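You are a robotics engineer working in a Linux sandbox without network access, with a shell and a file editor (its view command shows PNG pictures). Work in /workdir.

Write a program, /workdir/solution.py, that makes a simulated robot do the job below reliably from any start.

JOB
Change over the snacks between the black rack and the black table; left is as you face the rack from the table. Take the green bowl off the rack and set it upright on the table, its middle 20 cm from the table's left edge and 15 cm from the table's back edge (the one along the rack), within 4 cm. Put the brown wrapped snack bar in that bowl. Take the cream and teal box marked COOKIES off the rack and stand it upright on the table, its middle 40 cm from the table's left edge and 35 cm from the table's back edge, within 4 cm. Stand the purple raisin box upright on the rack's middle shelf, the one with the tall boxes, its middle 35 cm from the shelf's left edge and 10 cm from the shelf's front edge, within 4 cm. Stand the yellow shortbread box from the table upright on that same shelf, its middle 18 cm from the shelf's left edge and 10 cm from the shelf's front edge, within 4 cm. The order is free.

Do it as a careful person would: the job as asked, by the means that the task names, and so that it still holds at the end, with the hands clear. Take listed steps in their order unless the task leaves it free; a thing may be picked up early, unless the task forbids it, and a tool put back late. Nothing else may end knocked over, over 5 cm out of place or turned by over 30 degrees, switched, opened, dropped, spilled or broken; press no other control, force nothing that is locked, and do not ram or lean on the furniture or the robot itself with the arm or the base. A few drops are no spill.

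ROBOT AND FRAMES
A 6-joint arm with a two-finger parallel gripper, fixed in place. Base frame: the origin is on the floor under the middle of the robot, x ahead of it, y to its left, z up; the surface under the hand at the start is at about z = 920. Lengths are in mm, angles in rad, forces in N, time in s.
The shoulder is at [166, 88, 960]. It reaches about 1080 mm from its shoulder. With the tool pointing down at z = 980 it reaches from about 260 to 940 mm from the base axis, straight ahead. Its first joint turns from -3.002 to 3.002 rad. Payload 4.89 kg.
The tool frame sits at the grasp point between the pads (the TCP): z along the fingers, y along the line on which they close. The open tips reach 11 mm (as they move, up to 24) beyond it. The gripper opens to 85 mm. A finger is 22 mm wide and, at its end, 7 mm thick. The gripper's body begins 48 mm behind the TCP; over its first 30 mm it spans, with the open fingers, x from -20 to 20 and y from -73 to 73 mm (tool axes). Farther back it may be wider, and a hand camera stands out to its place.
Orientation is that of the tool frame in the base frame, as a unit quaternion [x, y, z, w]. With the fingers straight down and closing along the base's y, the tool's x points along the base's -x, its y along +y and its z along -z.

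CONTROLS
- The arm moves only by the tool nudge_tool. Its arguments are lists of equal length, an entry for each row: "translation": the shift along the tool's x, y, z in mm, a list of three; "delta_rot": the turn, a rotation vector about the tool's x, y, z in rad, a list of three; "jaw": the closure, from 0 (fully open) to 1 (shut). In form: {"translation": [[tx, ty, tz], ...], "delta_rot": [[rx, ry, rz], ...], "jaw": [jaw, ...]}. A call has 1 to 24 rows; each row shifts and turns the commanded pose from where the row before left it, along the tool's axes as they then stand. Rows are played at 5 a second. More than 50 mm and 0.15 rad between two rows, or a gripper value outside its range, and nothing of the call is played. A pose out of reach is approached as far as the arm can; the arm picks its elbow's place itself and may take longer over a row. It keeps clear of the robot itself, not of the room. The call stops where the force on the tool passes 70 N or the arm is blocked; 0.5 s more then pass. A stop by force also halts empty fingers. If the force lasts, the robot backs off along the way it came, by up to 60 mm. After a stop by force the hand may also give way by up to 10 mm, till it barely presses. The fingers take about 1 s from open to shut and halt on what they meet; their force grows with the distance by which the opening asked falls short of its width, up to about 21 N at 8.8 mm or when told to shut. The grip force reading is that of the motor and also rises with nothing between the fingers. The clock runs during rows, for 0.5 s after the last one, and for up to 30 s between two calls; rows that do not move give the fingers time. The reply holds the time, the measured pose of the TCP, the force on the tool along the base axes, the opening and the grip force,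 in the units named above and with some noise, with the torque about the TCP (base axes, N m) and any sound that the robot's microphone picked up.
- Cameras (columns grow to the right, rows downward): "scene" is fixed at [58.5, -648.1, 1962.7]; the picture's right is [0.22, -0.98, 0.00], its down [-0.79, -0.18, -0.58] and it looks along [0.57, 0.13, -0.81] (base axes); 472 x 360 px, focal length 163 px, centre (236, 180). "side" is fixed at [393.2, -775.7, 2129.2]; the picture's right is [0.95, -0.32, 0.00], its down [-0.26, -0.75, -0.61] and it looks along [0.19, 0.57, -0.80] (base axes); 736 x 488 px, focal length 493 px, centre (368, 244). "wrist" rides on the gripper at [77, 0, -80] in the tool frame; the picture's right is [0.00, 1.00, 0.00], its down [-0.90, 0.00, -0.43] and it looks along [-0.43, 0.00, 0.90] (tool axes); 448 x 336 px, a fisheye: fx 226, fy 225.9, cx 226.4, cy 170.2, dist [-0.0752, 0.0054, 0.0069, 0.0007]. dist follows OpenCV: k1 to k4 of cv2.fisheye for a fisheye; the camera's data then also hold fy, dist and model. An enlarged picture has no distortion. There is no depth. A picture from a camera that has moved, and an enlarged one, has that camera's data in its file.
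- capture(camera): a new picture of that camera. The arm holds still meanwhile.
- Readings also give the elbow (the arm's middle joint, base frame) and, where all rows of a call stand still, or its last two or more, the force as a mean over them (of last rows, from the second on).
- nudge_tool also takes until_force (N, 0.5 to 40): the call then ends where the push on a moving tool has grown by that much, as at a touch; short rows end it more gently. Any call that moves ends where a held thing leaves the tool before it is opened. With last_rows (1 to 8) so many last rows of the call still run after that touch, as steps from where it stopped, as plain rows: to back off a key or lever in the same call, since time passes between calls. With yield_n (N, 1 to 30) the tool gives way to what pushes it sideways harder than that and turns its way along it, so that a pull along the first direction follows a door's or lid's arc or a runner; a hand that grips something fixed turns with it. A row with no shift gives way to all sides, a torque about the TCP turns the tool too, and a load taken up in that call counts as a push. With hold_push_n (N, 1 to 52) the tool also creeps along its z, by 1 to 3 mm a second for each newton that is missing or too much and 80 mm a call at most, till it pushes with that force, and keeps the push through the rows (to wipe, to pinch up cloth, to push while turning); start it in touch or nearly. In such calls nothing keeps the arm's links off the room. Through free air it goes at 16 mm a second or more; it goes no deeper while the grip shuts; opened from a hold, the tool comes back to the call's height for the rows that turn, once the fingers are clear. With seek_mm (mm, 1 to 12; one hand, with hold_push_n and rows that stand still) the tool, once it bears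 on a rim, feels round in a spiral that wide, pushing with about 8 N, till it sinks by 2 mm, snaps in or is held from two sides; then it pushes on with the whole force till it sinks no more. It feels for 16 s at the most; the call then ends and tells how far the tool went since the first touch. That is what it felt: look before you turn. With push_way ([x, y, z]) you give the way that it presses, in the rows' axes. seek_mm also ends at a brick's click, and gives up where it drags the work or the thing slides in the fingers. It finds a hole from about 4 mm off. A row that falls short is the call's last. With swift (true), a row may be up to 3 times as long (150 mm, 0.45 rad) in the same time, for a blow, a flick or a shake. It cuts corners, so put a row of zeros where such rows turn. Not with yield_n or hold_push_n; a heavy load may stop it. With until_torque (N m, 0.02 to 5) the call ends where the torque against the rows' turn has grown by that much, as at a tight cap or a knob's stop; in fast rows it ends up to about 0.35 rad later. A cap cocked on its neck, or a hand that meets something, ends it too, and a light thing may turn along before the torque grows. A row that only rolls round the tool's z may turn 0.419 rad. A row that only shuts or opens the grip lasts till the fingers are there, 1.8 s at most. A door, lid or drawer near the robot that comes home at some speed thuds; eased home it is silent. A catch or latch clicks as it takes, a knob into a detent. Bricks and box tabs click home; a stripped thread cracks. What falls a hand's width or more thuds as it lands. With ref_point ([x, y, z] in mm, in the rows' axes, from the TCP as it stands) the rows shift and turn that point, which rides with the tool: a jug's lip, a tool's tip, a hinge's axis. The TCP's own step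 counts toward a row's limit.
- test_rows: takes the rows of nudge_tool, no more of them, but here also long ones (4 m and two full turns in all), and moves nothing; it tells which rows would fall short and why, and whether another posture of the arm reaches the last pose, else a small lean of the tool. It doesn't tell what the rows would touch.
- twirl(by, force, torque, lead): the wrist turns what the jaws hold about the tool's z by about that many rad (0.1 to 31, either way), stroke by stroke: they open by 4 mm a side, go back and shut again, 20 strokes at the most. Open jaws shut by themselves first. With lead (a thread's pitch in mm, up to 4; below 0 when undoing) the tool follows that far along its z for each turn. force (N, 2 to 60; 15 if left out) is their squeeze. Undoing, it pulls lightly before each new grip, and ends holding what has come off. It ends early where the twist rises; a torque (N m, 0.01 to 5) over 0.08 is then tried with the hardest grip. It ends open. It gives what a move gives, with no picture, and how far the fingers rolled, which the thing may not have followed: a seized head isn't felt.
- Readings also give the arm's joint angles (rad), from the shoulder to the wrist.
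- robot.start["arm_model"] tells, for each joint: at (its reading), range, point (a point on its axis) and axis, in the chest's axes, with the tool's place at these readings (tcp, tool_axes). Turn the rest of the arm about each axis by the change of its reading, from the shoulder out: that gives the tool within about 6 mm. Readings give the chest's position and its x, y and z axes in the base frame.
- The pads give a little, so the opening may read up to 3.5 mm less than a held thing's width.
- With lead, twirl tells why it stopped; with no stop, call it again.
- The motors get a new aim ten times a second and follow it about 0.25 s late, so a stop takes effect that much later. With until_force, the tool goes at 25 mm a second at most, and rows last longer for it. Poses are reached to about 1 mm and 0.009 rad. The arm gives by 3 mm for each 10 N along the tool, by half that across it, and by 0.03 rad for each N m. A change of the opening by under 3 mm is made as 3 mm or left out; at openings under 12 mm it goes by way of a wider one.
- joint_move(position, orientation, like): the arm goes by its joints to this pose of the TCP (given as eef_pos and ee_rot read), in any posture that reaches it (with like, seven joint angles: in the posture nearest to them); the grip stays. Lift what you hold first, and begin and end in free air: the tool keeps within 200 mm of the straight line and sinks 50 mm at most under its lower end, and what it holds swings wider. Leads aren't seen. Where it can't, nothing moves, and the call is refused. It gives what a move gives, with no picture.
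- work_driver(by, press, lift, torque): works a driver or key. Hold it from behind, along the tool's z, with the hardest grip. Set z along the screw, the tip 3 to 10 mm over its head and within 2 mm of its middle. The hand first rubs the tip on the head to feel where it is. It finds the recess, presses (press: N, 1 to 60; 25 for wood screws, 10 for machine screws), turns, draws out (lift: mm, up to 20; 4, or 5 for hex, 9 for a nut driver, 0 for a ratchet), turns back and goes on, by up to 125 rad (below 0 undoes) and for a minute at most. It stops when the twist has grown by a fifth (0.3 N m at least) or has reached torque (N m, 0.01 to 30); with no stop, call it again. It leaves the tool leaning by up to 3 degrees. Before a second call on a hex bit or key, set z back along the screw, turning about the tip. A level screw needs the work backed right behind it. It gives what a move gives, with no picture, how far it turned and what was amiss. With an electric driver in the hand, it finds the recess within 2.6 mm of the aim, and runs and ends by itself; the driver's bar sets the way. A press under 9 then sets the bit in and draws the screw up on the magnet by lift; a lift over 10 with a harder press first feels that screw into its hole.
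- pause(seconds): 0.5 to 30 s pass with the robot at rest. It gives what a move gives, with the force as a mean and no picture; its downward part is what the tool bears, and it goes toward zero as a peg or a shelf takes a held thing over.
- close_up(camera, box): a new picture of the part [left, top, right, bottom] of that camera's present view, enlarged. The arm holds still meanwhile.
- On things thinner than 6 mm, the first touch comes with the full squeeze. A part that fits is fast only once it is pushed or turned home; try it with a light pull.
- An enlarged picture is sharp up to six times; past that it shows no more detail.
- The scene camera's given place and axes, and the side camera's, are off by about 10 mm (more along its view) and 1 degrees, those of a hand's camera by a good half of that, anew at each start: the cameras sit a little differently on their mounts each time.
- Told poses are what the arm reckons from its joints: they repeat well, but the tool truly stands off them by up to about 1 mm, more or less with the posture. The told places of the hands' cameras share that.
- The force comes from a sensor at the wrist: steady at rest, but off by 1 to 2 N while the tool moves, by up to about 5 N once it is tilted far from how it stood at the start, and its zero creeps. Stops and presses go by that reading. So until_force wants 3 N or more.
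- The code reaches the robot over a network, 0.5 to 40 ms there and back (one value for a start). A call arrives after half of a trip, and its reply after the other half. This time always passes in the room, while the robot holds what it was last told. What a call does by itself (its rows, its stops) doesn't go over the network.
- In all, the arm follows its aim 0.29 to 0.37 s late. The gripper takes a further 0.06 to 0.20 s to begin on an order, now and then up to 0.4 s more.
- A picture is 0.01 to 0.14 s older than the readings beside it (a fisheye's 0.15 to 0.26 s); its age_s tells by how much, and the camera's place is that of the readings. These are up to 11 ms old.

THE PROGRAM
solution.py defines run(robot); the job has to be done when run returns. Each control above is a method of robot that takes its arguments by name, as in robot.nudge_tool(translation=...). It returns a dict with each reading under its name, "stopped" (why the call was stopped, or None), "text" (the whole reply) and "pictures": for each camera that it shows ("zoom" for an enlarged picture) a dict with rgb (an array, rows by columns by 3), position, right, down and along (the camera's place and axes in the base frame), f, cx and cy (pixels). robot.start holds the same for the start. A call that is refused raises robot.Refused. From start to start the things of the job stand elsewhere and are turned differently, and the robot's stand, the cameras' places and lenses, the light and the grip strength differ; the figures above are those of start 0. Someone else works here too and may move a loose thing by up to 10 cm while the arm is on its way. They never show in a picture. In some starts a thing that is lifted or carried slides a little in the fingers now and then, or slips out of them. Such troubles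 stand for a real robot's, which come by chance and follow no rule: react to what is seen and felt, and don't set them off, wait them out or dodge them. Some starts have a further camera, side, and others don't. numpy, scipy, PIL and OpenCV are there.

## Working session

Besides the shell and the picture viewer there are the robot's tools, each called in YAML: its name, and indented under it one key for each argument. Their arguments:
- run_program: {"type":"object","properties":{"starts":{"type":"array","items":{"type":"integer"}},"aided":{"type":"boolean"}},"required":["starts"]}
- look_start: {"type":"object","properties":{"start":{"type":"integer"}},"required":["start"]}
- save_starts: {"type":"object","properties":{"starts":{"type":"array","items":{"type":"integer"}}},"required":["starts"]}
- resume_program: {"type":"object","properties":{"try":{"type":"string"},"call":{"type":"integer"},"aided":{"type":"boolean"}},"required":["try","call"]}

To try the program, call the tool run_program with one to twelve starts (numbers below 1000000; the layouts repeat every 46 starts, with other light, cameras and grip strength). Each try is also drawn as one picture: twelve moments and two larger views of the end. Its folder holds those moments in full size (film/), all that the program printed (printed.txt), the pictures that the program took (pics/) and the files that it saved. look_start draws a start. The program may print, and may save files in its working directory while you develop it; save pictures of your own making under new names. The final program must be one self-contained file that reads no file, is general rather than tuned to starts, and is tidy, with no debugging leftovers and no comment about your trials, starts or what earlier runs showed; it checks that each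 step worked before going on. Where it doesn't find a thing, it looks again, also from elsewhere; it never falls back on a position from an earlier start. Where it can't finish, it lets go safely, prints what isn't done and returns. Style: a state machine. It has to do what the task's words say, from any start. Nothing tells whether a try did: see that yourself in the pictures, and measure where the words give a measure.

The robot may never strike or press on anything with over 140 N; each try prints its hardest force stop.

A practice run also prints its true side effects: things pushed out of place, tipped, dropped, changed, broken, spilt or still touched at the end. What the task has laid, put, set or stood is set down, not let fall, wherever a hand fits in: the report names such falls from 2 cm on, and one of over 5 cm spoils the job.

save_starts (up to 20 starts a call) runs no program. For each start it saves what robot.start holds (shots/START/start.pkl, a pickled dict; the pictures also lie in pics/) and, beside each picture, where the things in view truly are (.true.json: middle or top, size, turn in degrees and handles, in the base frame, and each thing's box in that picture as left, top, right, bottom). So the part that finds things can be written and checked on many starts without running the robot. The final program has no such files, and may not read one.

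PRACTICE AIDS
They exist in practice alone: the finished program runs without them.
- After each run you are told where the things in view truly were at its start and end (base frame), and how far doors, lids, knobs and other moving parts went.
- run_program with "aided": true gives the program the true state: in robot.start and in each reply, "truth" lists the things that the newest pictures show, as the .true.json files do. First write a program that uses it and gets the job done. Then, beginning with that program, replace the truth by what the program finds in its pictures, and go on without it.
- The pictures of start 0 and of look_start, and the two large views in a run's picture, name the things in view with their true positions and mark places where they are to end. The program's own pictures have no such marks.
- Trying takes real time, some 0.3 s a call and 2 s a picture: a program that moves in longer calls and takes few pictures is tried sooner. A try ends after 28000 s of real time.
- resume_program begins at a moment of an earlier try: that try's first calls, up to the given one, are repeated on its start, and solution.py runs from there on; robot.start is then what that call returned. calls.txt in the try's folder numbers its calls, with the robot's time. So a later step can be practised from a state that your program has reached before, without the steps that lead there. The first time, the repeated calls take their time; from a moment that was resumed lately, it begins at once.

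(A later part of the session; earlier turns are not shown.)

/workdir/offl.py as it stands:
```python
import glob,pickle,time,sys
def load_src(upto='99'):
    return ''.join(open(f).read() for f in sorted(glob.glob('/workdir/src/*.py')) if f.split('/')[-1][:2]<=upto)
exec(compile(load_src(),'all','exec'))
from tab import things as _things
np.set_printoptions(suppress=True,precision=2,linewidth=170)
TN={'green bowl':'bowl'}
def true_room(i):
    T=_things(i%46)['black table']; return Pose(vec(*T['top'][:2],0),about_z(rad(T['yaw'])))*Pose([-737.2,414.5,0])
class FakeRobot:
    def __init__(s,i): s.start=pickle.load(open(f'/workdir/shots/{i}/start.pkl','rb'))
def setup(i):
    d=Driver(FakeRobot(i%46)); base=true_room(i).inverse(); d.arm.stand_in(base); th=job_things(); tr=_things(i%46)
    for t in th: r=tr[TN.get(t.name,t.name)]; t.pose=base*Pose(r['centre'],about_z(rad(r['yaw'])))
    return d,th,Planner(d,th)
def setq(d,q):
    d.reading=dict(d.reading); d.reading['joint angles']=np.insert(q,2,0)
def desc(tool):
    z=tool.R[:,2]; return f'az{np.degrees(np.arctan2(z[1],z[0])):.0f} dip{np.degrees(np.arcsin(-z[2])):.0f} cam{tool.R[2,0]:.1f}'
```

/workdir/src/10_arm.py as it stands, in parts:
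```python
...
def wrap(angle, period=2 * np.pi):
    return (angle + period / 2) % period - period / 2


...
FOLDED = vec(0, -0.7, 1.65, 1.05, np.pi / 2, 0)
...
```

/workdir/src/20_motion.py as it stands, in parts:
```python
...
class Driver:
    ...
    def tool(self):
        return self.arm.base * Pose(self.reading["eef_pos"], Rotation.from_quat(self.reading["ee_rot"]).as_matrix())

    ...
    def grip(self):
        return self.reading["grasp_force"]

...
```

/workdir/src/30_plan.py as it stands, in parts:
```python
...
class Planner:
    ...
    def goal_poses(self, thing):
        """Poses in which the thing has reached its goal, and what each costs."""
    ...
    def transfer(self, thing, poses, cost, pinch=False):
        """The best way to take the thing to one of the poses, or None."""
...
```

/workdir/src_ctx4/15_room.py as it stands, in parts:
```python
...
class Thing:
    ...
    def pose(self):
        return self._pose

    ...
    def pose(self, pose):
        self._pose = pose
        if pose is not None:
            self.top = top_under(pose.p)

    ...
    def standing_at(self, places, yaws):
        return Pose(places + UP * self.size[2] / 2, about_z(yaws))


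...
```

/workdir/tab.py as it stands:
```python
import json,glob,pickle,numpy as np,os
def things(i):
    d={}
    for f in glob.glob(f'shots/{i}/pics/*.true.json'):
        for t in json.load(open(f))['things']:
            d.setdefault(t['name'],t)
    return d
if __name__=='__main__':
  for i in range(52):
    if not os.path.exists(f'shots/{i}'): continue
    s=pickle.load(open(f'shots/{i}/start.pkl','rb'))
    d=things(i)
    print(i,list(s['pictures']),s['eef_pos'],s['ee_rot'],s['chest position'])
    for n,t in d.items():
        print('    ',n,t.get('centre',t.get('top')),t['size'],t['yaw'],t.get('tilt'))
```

```bash
cd /workdir; grep -n -A12 "PLAN cookie" runs/043_start167/notes.txt | cut -c1-170 | head -50; cat src/40_eyes.py src/42_fit.py src/44_find.py
```

```text
19:[164] PLAN cookie box az-7 dip27 cam-0.9 cost27 lowFalse to [ 400. -350.  982.]
20-[173]   follow 18 cookie box same err [-0.1  1.7 -0.1]
21-[179]    ask 39.3 39.2 0.1
22-[181]    ask 29.2 33.5 13.0
23-[181] took 33.5 13.0 give 0.43
24-[197]   PLAY carry stopped in row 20: the held thing left the tool; the command [ 426.6 -392.3 1063. ] aim [ 421.5 -409.2 1046. ] 
25-[222]   search 20 cookie box 2 merit 2.14 [ 424. -315.  982.] yaw 96 tilt 0 err [ 0.1 -0.5 -0. ]
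26-[237]   search 22 cookie box 2 merit 2.05 [ 423. -315.  982.] yaw 96 tilt 0 err [ 0.4  0.4 -0.2]
27:[237] PLAN cookie box az96 dip65 cam-0.4 cost14 lowFalse to [ 400. -350.  982.]
28-[244]   follow 23 cookie box same err [ 0.4  0.4 -0.2]
29-[250]    ask 39.3 39.2 0.0
30-[252]    ask 29.2 33.5 12.7
31-[252] took 33.5 12.7 give 0.43
32-[263] down dz 6.8 [-0.3  0.  -2.1] 33.5 13.1
33-[284]   search 25 cookie box 2 merit 2.09 [ 400. -351.  982.] yaw 110 tilt 0 err [-0.6 -0.6 -0. ]
34-[302]   search 27 shortbread box 2 merit 2.05 [ 547. -313.  958.] yaw 66 tilt 0 err [-0.3  0.7 -0.1]
35-[302] PLAN shortbread box az66 dip45 cam-0.7 cost25 lowFalse to [  99.  139. 1302.]
36-[309]   follow 28 shortbread box same err [-0.3  0.7 -0.1]
37-[315]    ask 47.3 47.5 0.3
38-[317]    ask 37.2 42.1 12.8
39-[317] took 42.1 12.8 give 0.43


# ----------------------------------------------------------------------------
# Pictures
# ----------------------------------------------------------------------------
def pick(image, pixels):
    """Samples an image between its pixels."""
    flat = np.clip(pixels.reshape(-1, 2), -9, 9999).astype(np.float32)
    count = len(flat)
    flat = np.pad(flat, ((0, 1024 - count % 1024), (0, 0))).reshape(-1, 1024, 2)
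    values = cv2.remap(image, flat, None, cv2.INTER_LINEAR, borderMode=cv2.BORDER_REPLICATE)
    return values.reshape(-1, *image.shape[2:])[:count].reshape(*pixels.shape[:-1], *image.shape[2:])


class View:
    """A picture with its camera. One from the hand knows which of its pixels show the hand itself."""

    def __init__(self, picture, opening=None):
        self.rgb = np.ascontiguousarray(picture["rgb"])
        self.told = Pose(picture["position"], np.stack([picture["right"], picture["down"], picture["along"]], 1))
        self.camera = self.told
        self.focal, self.centre = vec(picture["f"], picture.get("fy", picture["f"])), vec(picture["cx"], picture["cy"])
        self.angles = np.linspace(0, 1.45, 600)
        if picture.get("model") == "fisheye":
            self.radii = self.angles * np.polyval([*picture["dist"][::-1], 1], self.angles ** 2)
        else:
            self.radii = np.tan(self.angles)
        self.free = np.zeros(self.rgb.shape[:2], np.float32)
        self.free[3:-3, 3:-3] = 1
        if opening is not None:
            self._mask_hand(opening)

    def _mask_hand(self, opening):
        rows, columns = np.indices(self.free.shape)
        rays = self.rays(np.stack([columns, rows], -1))
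        balls = hand_balls(opening)
        for (*centre, _), radius in zip(balls, balls[:, 3] + 3):
            centre = (centre - CAMERA_ON_HAND.p) @ CAMERA_ON_HAND.R
            if centre[2] > radius:
                self.free[rays @ centre > np.sqrt(centre @ centre - radius ** 2)] = 0
        self.free[3:] = np.minimum.accumulate(self.free[3:], axis=0)
        self.free[np.hypot(columns - self.centre[0], rows - self.centre[1]) > 0.96 * self.focal[0]] = 0

    def project(self, points):
        local = (points - self.camera.p) @ self.camera.R
        off_axis = np.hypot(local[..., 0], local[..., 1]) + 1e-9
        radius = np.interp(np.arctan2(off_axis, local[..., 2]), self.angles, self.radii, right=99)
        return local[..., :2] * (radius / off_axis)[..., None] * self.focal + self.centre

    def rays(self, pixels):
        """The directions of pixels in the camera's own frame."""
        offset = (pixels - self.centre) / self.focal
        angle = np.interp(np.linalg.norm(offset, axis=-1), self.radii, self.angles)[..., None]
        return np.concatenate([unit(offset) * np.sin(angle), np.cos(angle)], -1)

    def shows(self, points, blocks=()):
        """True for points that are in the picture and hidden neither by the hand nor by a block."""
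        shown = pick(self.free, self.project(points)) > 0.99
        for block in blocks:
            shown[shown] = ~block.crosses(self.camera.p, points[shown])
        return shown

    @cached_property
    def tones(self):
        """The logarithm of the colours: shade and colour cast only shift it."""
        return np.log(cv2.GaussianBlur(self.rgb.astype(np.float32), (0, 0), 0.7) + 10)

    @cached_property
    def greenness(self):
        """How much greener each pixel is than the greyest parts of the picture."""
        green = cv2.GaussianBlur(self.tones @ np.float32([-0.35, 1, -0.65]), (0, 0), 1)
        return green - np.float32(np.percentile(green[self.free > 0], 12))

    @cached_property
    def features(self):
        grey = cv2.cvtColor(self.rgb, cv2.COLOR_RGB2GRAY)
        spots, marks = cv2.SIFT_create(600, contrastThreshold=0.012).detectAndCompute(grey, self.free.astype(np.uint8))
        return self.rays(np.array([spot.pt for spot in spots]).reshape(-1, 2)), marks


MOUNT_LIMITS = vec(24, 24, 24, 8, 8, 8)


def mount_error(values):
    """A shift, and a turn given by how far it moves a point 200 mm away."""
    return Pose(values[:3], rotation(values[3:6] / 200))


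def calibrate(views, start):
    """How the hand camera sits off its told place, from features that several views have in common."""
    pairs = []
    for i, j in combinations(range(len(views)), 2):
        (rays_a, marks_a), (rays_b, marks_b) = views[i].features, views[j].features
        if min(len(rays_a), len(rays_b)) > 1 and np.linalg.norm(views[i].told.p - views[j].told.p) > 40:
            for best, second in cv2.BFMatcher().knnMatch(marks_a, marks_b, 2):
                if best.distance < 0.78 * second.distance:
                    pairs.append((i, j, *rays_a[best.queryIdx], *rays_b[best.trainIdx]))
    if len(pairs) < 30:
        return start
    pairs = np.array(pairs)
    told = Pose([view.told.p for view in views], [view.told.R for view in views])
    first, second = pairs[:, :2].T.astype(int)

    def misses(values):
        cameras = told * mount_error(values)
        a, b = ((cameras.R[k] @ rays[..., None])[..., 0] for k, rays in ((first, pairs[:, 2:5]), (second, pairs[:, 5:])))
        baseline = unit(cameras.p[second] - cameras.p[first])
        across_a, across_b = np.cross(baseline, a), np.cross(baseline, b)
        off_plane = (across_a * b).sum(1) / np.sqrt((across_a ** 2 + across_b ** 2).sum(1) + 1e-3)
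        return np.concatenate([views[0].focal[0] * off_plane, np.tile(values / 25, 3)])

    def solved(values, scales):
        for scale in scales:
            result = least_squares(misses, values, bounds=(-MOUNT_LIMITS, MOUNT_LIMITS), loss="cauchy", f_scale=scale)
            values = result.x
        return result

    results = solved(np.zeros(6), (3, 1, 0.4)), solved(np.zeros(6), (0.8, 0.4)), solved(0.99 * start, (0.4,))
    return min(results, key=lambda result: result.cost).x


def find_table(views):
    """The base's rough pose in the room: the table is a grey oblong amid the green of floor and walls."""
    cell, count = 12.0, 360
    x, y = grid(*[(np.arange(count) - count / 2) * cell] * 2)
    plane = np.stack([x, y, 0 * x + TABLE_Z], 1).reshape(count, count, 3)
    plans = []
    for view in views:
        shown = view.shows(plane) & (np.linalg.norm(plane - view.camera.p, axis=-1) < 4 * (view.camera.p[2] - TABLE_Z))
        green = np.clip(pick(view.greenness, view.project(plane)), 0, 0.13)
        plans.append(np.where(shown, green, np.nan).astype(np.float32))
    long, deep = round(TABLE_LENGTH / cell), round(TABLE_DEPTH / cell)
    left, back = (count // 2 + a.astype(int) for a in grid(np.arange(8, 55), np.arange(0, deep)))
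    right, front = left + long, back - deep
    found = []
    for yaw in rad(np.arange(0, 360, 2.0)):
        turn = cv2.getRotationMatrix2D((count / 2, count / 2), np.degrees(yaw), 1)
        turned = np.array([cv2.warpAffine(plan, turn, plan.shape, borderValue=np.nan) for plan in plans])
        rise_x, rise_y = (np.nansum(np.roll(turned, -2, axis) - np.roll(turned, 2, axis), 0) for axis in (1, 2))
        ends, sides = np.cumsum(rise_x, 1), np.cumsum(rise_y, 0)
        floor = np.nansum(np.maximum(turned - 0.06, 0), 0).cumsum(0).cumsum(1)
        score = (ends[right, back] - ends[right, front] - ends[left, back] + ends[left, front]
                 + sides[right, back] - sides[left, back] - sides[right, front] + sides[left, front]
                 - 0.12 * (floor[right, back] - floor[left, back] - floor[right, front] + floor[left, front]))
        i = np.argmax(score)
        found.append((score[i], yaw, count / 2 - left[i], count / 2 - back[i]))
    _, yaw, x, y = max(found)
    return Pose(vec(x, y, 0) * cell, about_z(yaw))


# ----------------------------------------------------------------------------
# Fitting shapes to pictures
# ----------------------------------------------------------------------------
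class Shape:
    """The edges of a convex body as points, each with its direction and the normals of its two faces."""

    def __init__(self, corners, spacing):
        hull, rows = ConvexHull(corners), []
        for face, others in enumerate(hull.neighbors):
            for k, other in enumerate(others):
                normals = hull.equations[[face, other], :3]
                if face < other and normals[0] @ normals[1] < 0.999:
                    a, b = corners[np.delete(hull.simplices[face], k)]
                    count = max(round(np.linalg.norm(b - a) / spacing), 1)
                    rows += [(a + (b - a) * (i + 0.5) / count, unit(b - a), *normals) for i in range(count)]
        self.points, self.along, self.first, self.second = np.array(rows).transpose(1, 0, 2)
        self.crease = (self.first * self.second).sum(1) < 0.3

    def seen_from(self, eye, pose):
        """The edges of the posed body (or a stack of them) as an eye sees them.

        out is the way across an edge that shows as a turn of 1 rad; rim marks the silhouette.
        """
        sight = self.points - pose.inverse().apply(eye[None])
        first, second = (sight * self.first).sum(-1) < 0, (sight * self.second).sum(-1) < 0
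        out = unit(np.cross(self.along, sight)) * np.linalg.norm(sight, axis=-1, keepdims=True)
        out *= np.sign((out * (self.first + self.second)).sum(-1, keepdims=True))
        turned = Pose(0 * pose.p, pose.R)
        return Options(points=pose.apply(self.points), out=turned.apply(out), rim=first ^ second,
                       along=turned.apply(self.along), seen=(first ^ second) | (first & second & self.crease))


def edge_profiles(view, edges, reach, likeness):
    """For each edge point and each offset across it, in pixels, how much the picture looks like that edge."""
    offsets = np.arange(-reach - 6, reach + 7) / view.focal[0]
    across = edges.points[:, None] + offsets[:, None] * edges.out[:, None]
    length = edges.along * np.maximum(np.linalg.norm(edges.out, axis=1, keepdims=True) / view.focal[0], 1)
    pixels = view.project(across + np.multiply.outer([-4, -2, 0, 2, 4], length)[:, :, None])
    step = np.linalg.norm(np.gradient(pick(view.tones, pixels).mean(0), axis=1), axis=-1)
    profile = step / (step + 0.035)
    if likeness is not None:
        like = uniform_filter1d(pick(likeness, pixels[2]), 5, axis=1)
        profile += 0.7 * edges.rim[:, None] * np.maximum(np.roll(like, 3, 1) - np.roll(like, -3, 1), -0.3)
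    return np.where(pick(view.free, pixels[2]) > 0.99, profile, 0.3)[:, 6:-6]


def settle(shape, pose, views, blocks, moves, pivot, spans, likeness=lambda view: None):
    """Moves a body until its edges lie on those in the pictures; gives its pose, the fit and the points seen.

    moves are the ways in which it is free, each a shift and a turn about the pivot, to be taken by up to each span.
    """
    steps = np.stack(grid(*[np.linspace(-1, 1, 13 if len(moves) > 2 else 25)] * len(moves)), 1)
    fit, count = 0.0, 0
    for span in spans:
        total, count = np.zeros(len(steps)), 0
        for view in views:
            edges = shape.seen_from(view.camera.p, pose)
            edges = edges[edges.seen & view.shows(edges.points, blocks)]
            if len(edges.points) < 6:
                continue
            shifts = moves[:, None, :3] + np.cross(moves[:, None, 3:], edges.points - pivot)
            gains = span * view.focal[0] * (shifts * edges.out).sum(-1) / (edges.out ** 2).sum(-1)
            reach = int(min(np.abs(gains).sum(0).max(), 70)) + 2
            profiles = edge_profiles(view, edges, reach, likeness(view))
            slack = int(np.median(np.abs(gains).max(0)) / 12) * 2 + 1
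            profiles = (profiles + maximum_filter1d(profiles, slack, axis=1)) / 2
            rows = np.broadcast_to(np.arange(len(profiles)), (len(steps), len(profiles)))
            total += pick(profiles.astype(np.float32), np.stack([steps @ gains + reach, rows], -1)).sum(1)
            count += len(profiles)
        if count == 0:
            break
        best = np.argmax(total / count - 0.002 * (steps ** 2).sum(1))
        move, fit = span * steps[best] @ moves, total[best] / count
        pose = Pose(pivot + move[:3], rotation(move[3:])) * pose.shifted(-pivot)
        pivot = pivot + move[:3]
    return pose, fit, count


def level_moves(radius):
    """The ways in which a body is free on a level top: the turn moves points at that radius as far as a shift."""
    return np.array([[1, 0, 0, 0, 0, 0], [0, 1, 0, 0, 0, 0], [0, 0, 0, 0, 0, 1 / radius]], float)


# ----------------------------------------------------------------------------
# Finding the things
# ----------------------------------------------------------------------------
TOPS = {TABLE_Z: ((25, 900), (-TABLE_DEPTH + 25, -15)), SHELF_Z: ((-40, 620), (SHELF_FRONT + 10, 450))}
SCREENS = [SHELF] + RACK[1:2] + RACK[3:]


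def places_on(top, spacing):
    x, y = grid(*[np.arange(*limits, spacing) for limits in TOPS[top]])
    return np.stack([x, y, 0 * x + top], 1)


def top_tones(view, top):
    """The tones of the table's or the shelf's top in a view."""
    places = places_on(top, 18)
    return pick(view.tones, view.project(places[view.shows(places, SCREENS)]))


class Finder:
    """Finds one thing by its colours and its shape."""

    def __init__(self, thing, cast):
        self.thing, self.cast, self.maps = thing, cast, {}
        self.fine, self.rough = Shape(thing.corners(), 7), Shape(thing.corners(), 35)
        self.inside = np.stack(grid(*np.outer(thing.size, [-0.36, -0.12, 0.12, 0.36])), 1)
        self.inside = self.inside[::3] * ([0.75, 0.75, 1] if isinstance(thing, Bowl) else 1)

    def colours(self, view, top):
        """Two maps of a view: where it has the thing's own hues, and where it looks like the thing at all."""
        if (view, top) not in self.maps:
            tones = view.tones - self.cast
            chroma = tones[..., ::2] - tones[..., 1:2]
            hued = 0
            for hue in self.thing.hues:
                along, across = chroma @ unit(hue), chroma @ unit(hue[::-1] * [1, -1])
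                strength = np.clip(along / np.linalg.norm(hue) * 3.3 - 0.5, 0, 1)
                hued = np.maximum(hued, strength * np.exp(-(across / (0.03 + 0.22 * np.abs(along))) ** 2))
            ground = top_tones(view, top)
            level = np.median(ground if len(ground) > 40 else view.tones[view.free > 0])
            pale = np.clip((view.tones.mean(-1) - level - 0.12) / 0.35, 0, 1)
            pale *= np.exp(-(np.linalg.norm(chroma - [0, -0.03], axis=-1) / 0.19) ** 4)
            self.maps[view, top] = np.dstack([hued, np.maximum(hued, self.thing.pale * pale)]).astype(np.float32)
        return self.maps[view, top]

    def coverage(self, points, views, top, blocks, wanted=None):
        """The two colour maps, averaged over the last axis of the points where views show them, and how much that is."""
        total, weight = np.zeros((*points(views[0]).shape[:-2], 2)), 0
        for view in views:
            shown = view.shows(points(view), blocks) & (True if wanted is None else wanted(view))
            values = pick(self.colours(view, top), view.project(points(view)))
            total, weight = total + (values * shown[..., None]).mean(-2), weight + shown.mean(-1)
        return total / (weight[..., None] + 0.05), weight

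    def silhouette(self, poses, views, top, blocks):
        """How well poses part the thing's colours from the rest; and the share of its own hues within."""
        inside = poses.apply(self.inside)
        within, weight = self.coverage(lambda view: inside, views, top, blocks)
        edges = {view: self.rough.seen_from(view.camera.p, poses) for view in views}
        rings = {view: e.points + 12 * unit(e.out) for view, e in edges.items()}
        around, _ = self.coverage(rings.get, views, top, blocks, lambda view: edges[view].rim)
        return (within[..., 1] - 0.6 * around[..., 1]) * np.minimum(weight / 0.6, 1), within[..., 0]

    def guesses(self, places, attitude, views, blocks, count):
        """A few unlike poses over the places that the colours speak for."""
        top, height = places[0, 2], np.abs(attitude[2]) @ self.thing.size
        columns = places[:, None] + np.outer([0.15, 0.4, 0.65, 0.9], UP * height)
        within, weight = self.coverage(lambda view: columns, views, top, blocks)
        places = places[np.argsort(-(within[:, 1] + 0.3 * within[:, 0]) * np.minimum(weight, 1))[:220]]
        index, yaw = grid(range(len(places)), [0] if isinstance(self.thing, Bowl) else rad(np.arange(0, 180, 15)))
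        poses = Pose(places[index.astype(int)] + UP * height / 2, about_z(yaw) @ attitude)
        score, hued = self.silhouette(poses, views, top, blocks)
        score, found = score + np.minimum(hued, 0.12), []
        for _ in range(count):
            best = np.argmax(score)
            found.append(poses[best])
            score[np.linalg.norm(poses.p - poses.p[best], axis=1) + 70 * np.abs(wrap(yaw - yaw[best], np.pi)) < 30] = -9
        return found

    def refine(self, pose, views, blocks, spans=(18, 7, 2.5)):
        """The pose with its edges fitted, and its merit: how well edges and colours agree with it."""
        top = top_under(pose.p)
        moves = level_moves(self.thing.size[0] / 2)[:2 if isinstance(self.thing, Bowl) else 3]
        pose, fit, count = settle(self.fine, pose, views, blocks, moves, pose.p, spans,
                                  lambda view: self.colours(view, top)[..., 1].copy())
        score, hued = self.silhouette(pose, views, top, blocks)
        return pose, (fit + score) * np.interp(count, [0, 60], [0.6, 1]) - 3 * max(0.08 - hued, 0)
```

```bash
cd /workdir; for f in runs/*/notes.txt; do awk -v f=$f '/PLAN/{p=$3" "$4" "$5" "$6" "$7} /PLAY (carry|lift|set_down).*held/{sub(/stopped.*command/,""); print f, p, $0}' $f; done | cut -c1-190; grep -l "held thing left" runs/*/printed.txt | wc -l; ls -d runs/02[5-6]* runs/032* runs/043* | wc -l
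```

```text
runs/025_start3/notes.txt green bowl az75 dip62 cam-0.0 [125]   PLAY carry  [ 276.7 -160.4 1040.4] aim [ 266.  -155.8 1008.9]
runs/026_start110/notes.txt shortbread box az95 dip45 cam-0.7 [302]   PLAY lift e [ 544.2 -297.6 1028. ] aim [ 544.1 -297.7 1028.8]
runs/026_start110/notes.txt raisin box az97 dip21 cam-0.9 [433]   PLAY lift e [ 265.4 -374.2 1081.9] aim [ 265.2 -374.6 1082.5]
runs/026_start119/notes.txt cookie box az92 dip20 cam0.9 [277]   PLAY carry  [ 431.8  116.1 1341.1] aim [ 422.3  114.6 1340. ]
runs/026_start128/notes.txt cookie box az71 dip10 cam-1.0 [186]   PLAY carry  [ 432.1   84.6 1331.4] aim [ 275.    66.4 1319.6]
runs/026_start129/notes.txt shortbread box az-10 dip50 cam-0.6 [300]   PLAY carry e [ 409.4 -126.8 1168.5] aim [ 212.7   -8.1 1367.2]
runs/032_start146/notes.txt cookie box az46 dip27 cam-0.9 [214]   PLAY carry  [ 398.7 -297.7 1063.8] aim [ 400. -287. 1056.] 
runs/043_start167/notes.txt cookie box az-7 dip27 cam-0.9 [197]   PLAY carry  [ 426.6 -392.3 1063. ] aim [ 421.5 -409.2 1046. ] 
20
32
```

```bash
cd /workdir; sort -n p1a.txt p1b.txt | sed -E 's/ +[0-9]+s\]/]/g; s/\[(gre|sna|coo)[^]]*\] //g' | grep -E "D12|D20|h26|h40|sk-?24"; cat > b5.py <<'E'
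from offl import *
for i in eval(sys.argv[1]):
    d,th,P=setup(i); s=th[2]; r=th[3]
    print(i,d.arm.pivot[:2].round(),'sho',s.pose.p[:2].round(),'yaw %.0f'%np.degrees(wrap(s.pose.yaw,np.pi)),'rai',r.pose.p[:2].round(),'yaw %.0f'%np.degrees(wrap(r.pose.yaw,np.pi)))
E
python b5.py '[2,4,8,12,20,37,45]'; grep -h -B1 -A8 "PLAN shortbread" runs/026_start129/notes.txt | cut -c1-150
```

```text
1: [sho 27+6 sk8 d30  h52 D40] [rai 29+21 sk0 d30  h26 D20] 7s
2: [sho 34+61 sk-16 d50  h26 D12] [rai 3+6 sk0 d15  h52 D50] 4s
4: [sho 25+26 sk0 d45  h26 D12] [rai 16+7 sk8 d27  h52 D40] 7s
7: [sho 41+6 sk-8 d40  h52 D20] [rai 7+6 sk0 d24  h52 D40] 4s
8: [sho 27+24 sk0 d45  h26 D12] [rai 8+6 sk0 d24  h52 D40] 3s
9: [sho 34+8 sk-16 d30  h52 D40] [rai 34+6 sk24 d30  h52 D50] 12s
11: [sho 38+6 sk0 d40  h52 D20] [rai 3+7 sk0 d15  h52 D50] 4s
12: [sho 35+25 sk-8 d45  h26 D12] [rai 6+5 sk0 d24  h52 D50] 4s
13: [sho 46+60 sk16 d50  h26 D12] [rai 3+6 sk0 d15  h52 D50] 4s
16: [sho 47+6 sk-24 d30  h52 D40] [rai 10+7 sk8 d27  h52 D40] 10s
19: [sho 25+25 sk0 d45  h26 D12] [rai 3+7 sk0 d15  h52 D50] 4s
20: [sho 24+7 sk0 d30  h52 D40] [rai 43+34 sk-16 d35  h26 D20] 5s
24: [sho 25+25 sk-0 d45  h26 D12] [rai 3+6 sk0 d15  h52 D50] 3s
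29: [sho 25+25 sk0 d45  h26 D12] [rai 3+6 sk0 d15  h52 D50] 3s
37: [sho 27+60 sk-8 d50  h26 D12] [rai 8+7 sk0 d27  h52 D40] 12s
40: [sho 26+7 sk0 d21  h52 D40] [rai 42+6 sk24 d24  h52 D40] 12s
43: [sho 24+6 sk0 d30  h52 D40] [rai 33+5 sk24 d24  h52 D40] 5s
45: [sho 24+7 sk0 d30  h52 D40] [rai 30+17 sk0 d30  h40 D30] 4s
2 [-287. -358.] sho [ 547. -204.] yaw 7 rai [ 258. -288.] yaw 84
4 [-280. -340.] sho [ 547. -273.] yaw -75 rai [ 248. -347.] yaw 68
8 [-287. -458.] sho [ 551. -245.] yaw 57 rai [ 257. -296.] yaw -4
12 [-287. -357.] sho [ 555. -322.] yaw -55 rai [ 249. -366.] yaw -49
20 [-238. -308.] sho [ 558. -320.] yaw 80 rai [ 208. -396.] yaw 7
37 [-187. -458.] sho [ 541. -197.] yaw -2 rai [ 256. -278.] yaw -25
45 [-330. -441.] sho [ 540. -250.] yaw -90 rai [ 254. -365.] yaw -77
[281]   search 27 shortbread box 2 merit 2.13 [ 540. -198.  958.] yaw -2 tilt 0 err [ 1.6  1.3 -0.1]
[281] PLAN shortbread box az-10 dip50 cam-0.6 cost12 lowFalse to [  99.  126. 1302.]
[287]   follow 28 shortbread box same err [ 1.6  1.3 -0.1]
[295] took 41.6 10.3 give 0.35
[300]   PLAY carry stopped in row 9: the held thing left the tool; the commande [ 409.4 -126.8 1168.5] aim [ 212.7   -8.1 1367.2]
[327]   search 30 shortbread box 2 merit 2.13 [ 445. -147.  958.] yaw 2 tilt 0 err [ 1.4  0.8 -1.5]
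[336]   search 32 shortbread box 2 merit 2.12 [ 445. -147.  958.] yaw 4 tilt 0 err [ 1.4  0.8 -0.1]
[336] PLAN shortbread box az-12 dip50 cam-0.6 cost22 lowFalse to [  99.  126. 1302.]
[343]   follow 33 shortbread box same err [ 1.4  0.8 -0.1]
[350] took 42.0 10.4 give 0.35
[367] down dz 2.3 [ 0.3 -1.4 -2.1] 41.6 9.8
[394]   search 35 shortbread box 2 merit 2.31 [  99.  123. 1302.] yaw 89 tilt 0 err [ 3.   0.6 -0.7]
[406]   search 37 raisin box 2 merit 1.86 [ 256. -278.  988.] yaw -24 tilt 0 err [-0.1 -0.8  1.4]
[406] PLAN raisin box az-24 dip24 cam-0.9 cost3 lowFalse to [ 269.  139. 1332.]
[417]   follow 38 raisin box same err [-0.1 -0.8  1.4]
[424] took 34.0 14.1 give 0.35
```

```bash
cd /workdir; cat > p5.py <<'E'
from offl import *
from itertools import permutations
for i in eval(sys.argv[1]):
    d,th,pl=setup(i); q=FOLDED.copy(); q[0]=max(-d.arm.base.yaw-.2,-1.3); setq(d,q); t0=time.time()
    th[0].pose=th[0].standing_at(th[0].goal,0.)
    memo={}; start={t:t.pose for t in th}
    def step(t,moved):
        key=(t,frozenset(moved))
        if key not in memo:
            for o in th[1:4]: o.pose=moved.get(o,start[o])
            p=pl.transfer(t,*pl.goal_poses(t))
            memo[key]=(999,t.standing_at(t.goal,1.3),'NO') if p is None else (p.grip.cost+p.place.cost,p.place.pose,f'{p.grip.cost+p.place.cost:.0f}'+('' if t is th[1] else f'/D{t.pose.p[2]+t.size[2]/2-p.grip.tool.p[2]:.0f}'))
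        return memo[key]
    res=[]
    for order in permutations(th[1:4]):
        moved={}; tot=0; s=''
        for t in order:
            c,pose,txt=step(t,moved); moved={**moved,t:pose}; tot+=c; s+=f'{t.name[0]}{txt} '
        res.append((tot,s))
    print(i,'|',' | '.join(s for _,s in res),'| best',min(res)[1],f'{time.time()-t0:.0f}s',flush=True)
E
(python p5.py '[2,4,8,12,20,24,40,16,0,6]' > o1.txt & python p5.py '[1,7,9,11,13,19,29,37,43,45]' > o2.txt; wait); cat o1.txt o2.txt
```

```text
2 | c36 s95/D12 r10/D50  | c36 r10/D50 s49/D12  | s95/D12 c45 r10/D50  | s95/D12 r10/D50 cNO  | r10/D50 cNO s49/D12  | r10/D50 s41/D20 cNO  | best c36 r10/D50 s49/D12  9s
4 | cNO s50/D12 r13/D50  | cNO r13/D50 s42/D40  | s50/D12 cNO r13/D50  | s50/D12 r13/D50 cNO  | r13/D50 cNO s42/D40  | r13/D50 s42/D40 cNO  | best cNO r13/D50 s42/D40  27s
8 | c34 s51/D12 r14/D40  | c34 r14/D40 s51/D12  | s31/D40 c34 r14/D40  | s31/D40 r14/D40 c34  | r14/D40 c34 s51/D12  | r14/D40 s31/D40 c34  | best r14/D40 s31/D40 c34  9s
12 | cNO s53/D12 r11/D50  | cNO r11/D50 s53/D12  | s41/D20 cNO r11/D50  | s41/D20 r11/D50 cNO  | r11/D50 cNO s53/D12  | r11/D50 s41/D20 cNO  | best r11/D50 s41/D20 cNO  7s
20 | c30 s31/D40 r77/D20  | c30 r77/D20 s31/D40  | s31/D40 c30 r77/D20  | s31/D40 r15/D50 c30  | r15/D50 c30 s31/D40  | r15/D50 s31/D40 c30  | best s31/D40 r15/D50 c30  14s
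24 | c34 s49/D12 r10/D50  | c34 r10/D50 s42/D20  | s49/D12 c34 r10/D50  | s49/D12 r10/D50 c52  | r10/D50 c52 s42/D20  | r10/D50 s41/D20 c52  | best c34 r10/D50 s42/D20  11s
40 | c34 s33/D40 r48/D40  | c34 r48/D40 s33/D40  | s31/D40 c34 r48/D40  | s31/D40 r12/D50 c34  | r12/D50 c34 s33/D40  | r12/D50 s31/D40 c34  | best r12/D50 s31/D40 c34  34s
16 | cNO s53/D40 r17/D40  | cNO r17/D40 sNO  | s53/D40 cNO r17/D40  | s53/D40 r10/D50 cNO  | r10/D50 cNO sNO  | r10/D50 sNO cNO  | best s53/D40 r10/D50 cNO  52s
0 | c36 s33/D40 r12/D50  | c36 r12/D50 s33/D40  | s31/D40 cNO r12/D50  | s31/D40 r12/D50 cNO  | r12/D50 cNO s33/D40  | r12/D50 s31/D40 cNO  | best c36 r12/D50 s33/D40  14s
6 | c30 s41/D40 r14/D40  | c30 r14/D40 s34/D40  | s42/D40 c30 r14/D40  | s42/D40 r14/D40 c30  | r14/D40 c30 s34/D40  | r14/D40 s34/D40 c30  | best c30 r14/D40 s34/D40  11s
1 | cNO s33/D40 r16/D40  | cNO r16/D40 s33/D40  | s33/D40 cNO r16/D40  | s33/D40 r15/D50 cNO  | r15/D50 cNO s33/D40  | r15/D50 s33/D40 cNO  | best r15/D50 s33/D40 cNO  12s
7 | c30 s47/D20 r13/D40  | c30 r13/D40 s47/D20  | s41/D20 c30 r13/D40  | s41/D20 r13/D50 c30  | r13/D50 c30 s47/D20  | r13/D50 s41/D20 c30  | best r13/D50 s41/D20 c30  17s
9 | c70 s42/D40 r39/D50  | c70 r39/D50 s42/D40  | s42/D40 cNO r39/D50  | s42/D40 r12/D50 cNO  | r12/D50 cNO s42/D40  | r12/D50 s42/D40 cNO  | best c70 r39/D50 s42/D40  18s
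11 | c34 s44/D20 r10/D50  | c34 r10/D50 s44/D20  | s44/D20 c34 r10/D50  | s44/D20 r10/D50 c48  | r10/D50 c48 s44/D20  | r10/D50 s44/D20 c48  | best c34 r10/D50 s44/D20  15s
13 | c33 s107/D12 r9/D50  | c33 r9/D50 s61/D12  | s105/D12 c33 r9/D50  | s105/D12 r9/D50 c33  | r9/D50 c33 s61/D12  | r9/D50 s31/D40 c33  | best r9/D50 s31/D40 c33  9s
19 | c34 s50/D12 r10/D50  | c34 r10/D50 s50/D12  | s31/D40 c34 r10/D50  | s31/D40 r10/D50 c34  | r10/D50 c34 s50/D12  | r10/D50 s31/D40 c34  | best r10/D50 s31/D40 c34  11s
29 | c35 s49/D12 r9/D50  | c35 r9/D50 s49/D12  | s31/D40 c45 r9/D50  | s31/D40 r9/D50 cNO  | r9/D50 cNO s49/D12  | r9/D50 s31/D40 cNO  | best s31/D40 c45 r9/D50  8s
37 | c62 s88/D12 r15/D40  | c62 r15/D40 s37/D12  | s82/D12 cNO r15/D40  | s82/D12 r14/D50 cNO  | r14/D50 cNO s37/D12  | r14/D50 s40/D20 cNO  | best c62 r15/D40 s37/D12  17s
43 | cNO s31/D40 r38/D40  | cNO r38/D40 s31/D40  | s31/D40 cNO r38/D40  | s31/D40 r11/D50 cNO  | r11/D50 cNO s31/D40  | r11/D50 s31/D40 cNO  | best s31/D40 r11/D50 cNO  11s
45 | c30 s31/D40 r47/D30  | c30 r47/D30 s31/D40  | s31/D40 c30 r47/D30  | s31/D40 r37/D50 c30  | r37/D50 c30 s31/D40  | r37/D50 s31/D40 c30  | best r37/D50 c30 s31/D40  13s
```

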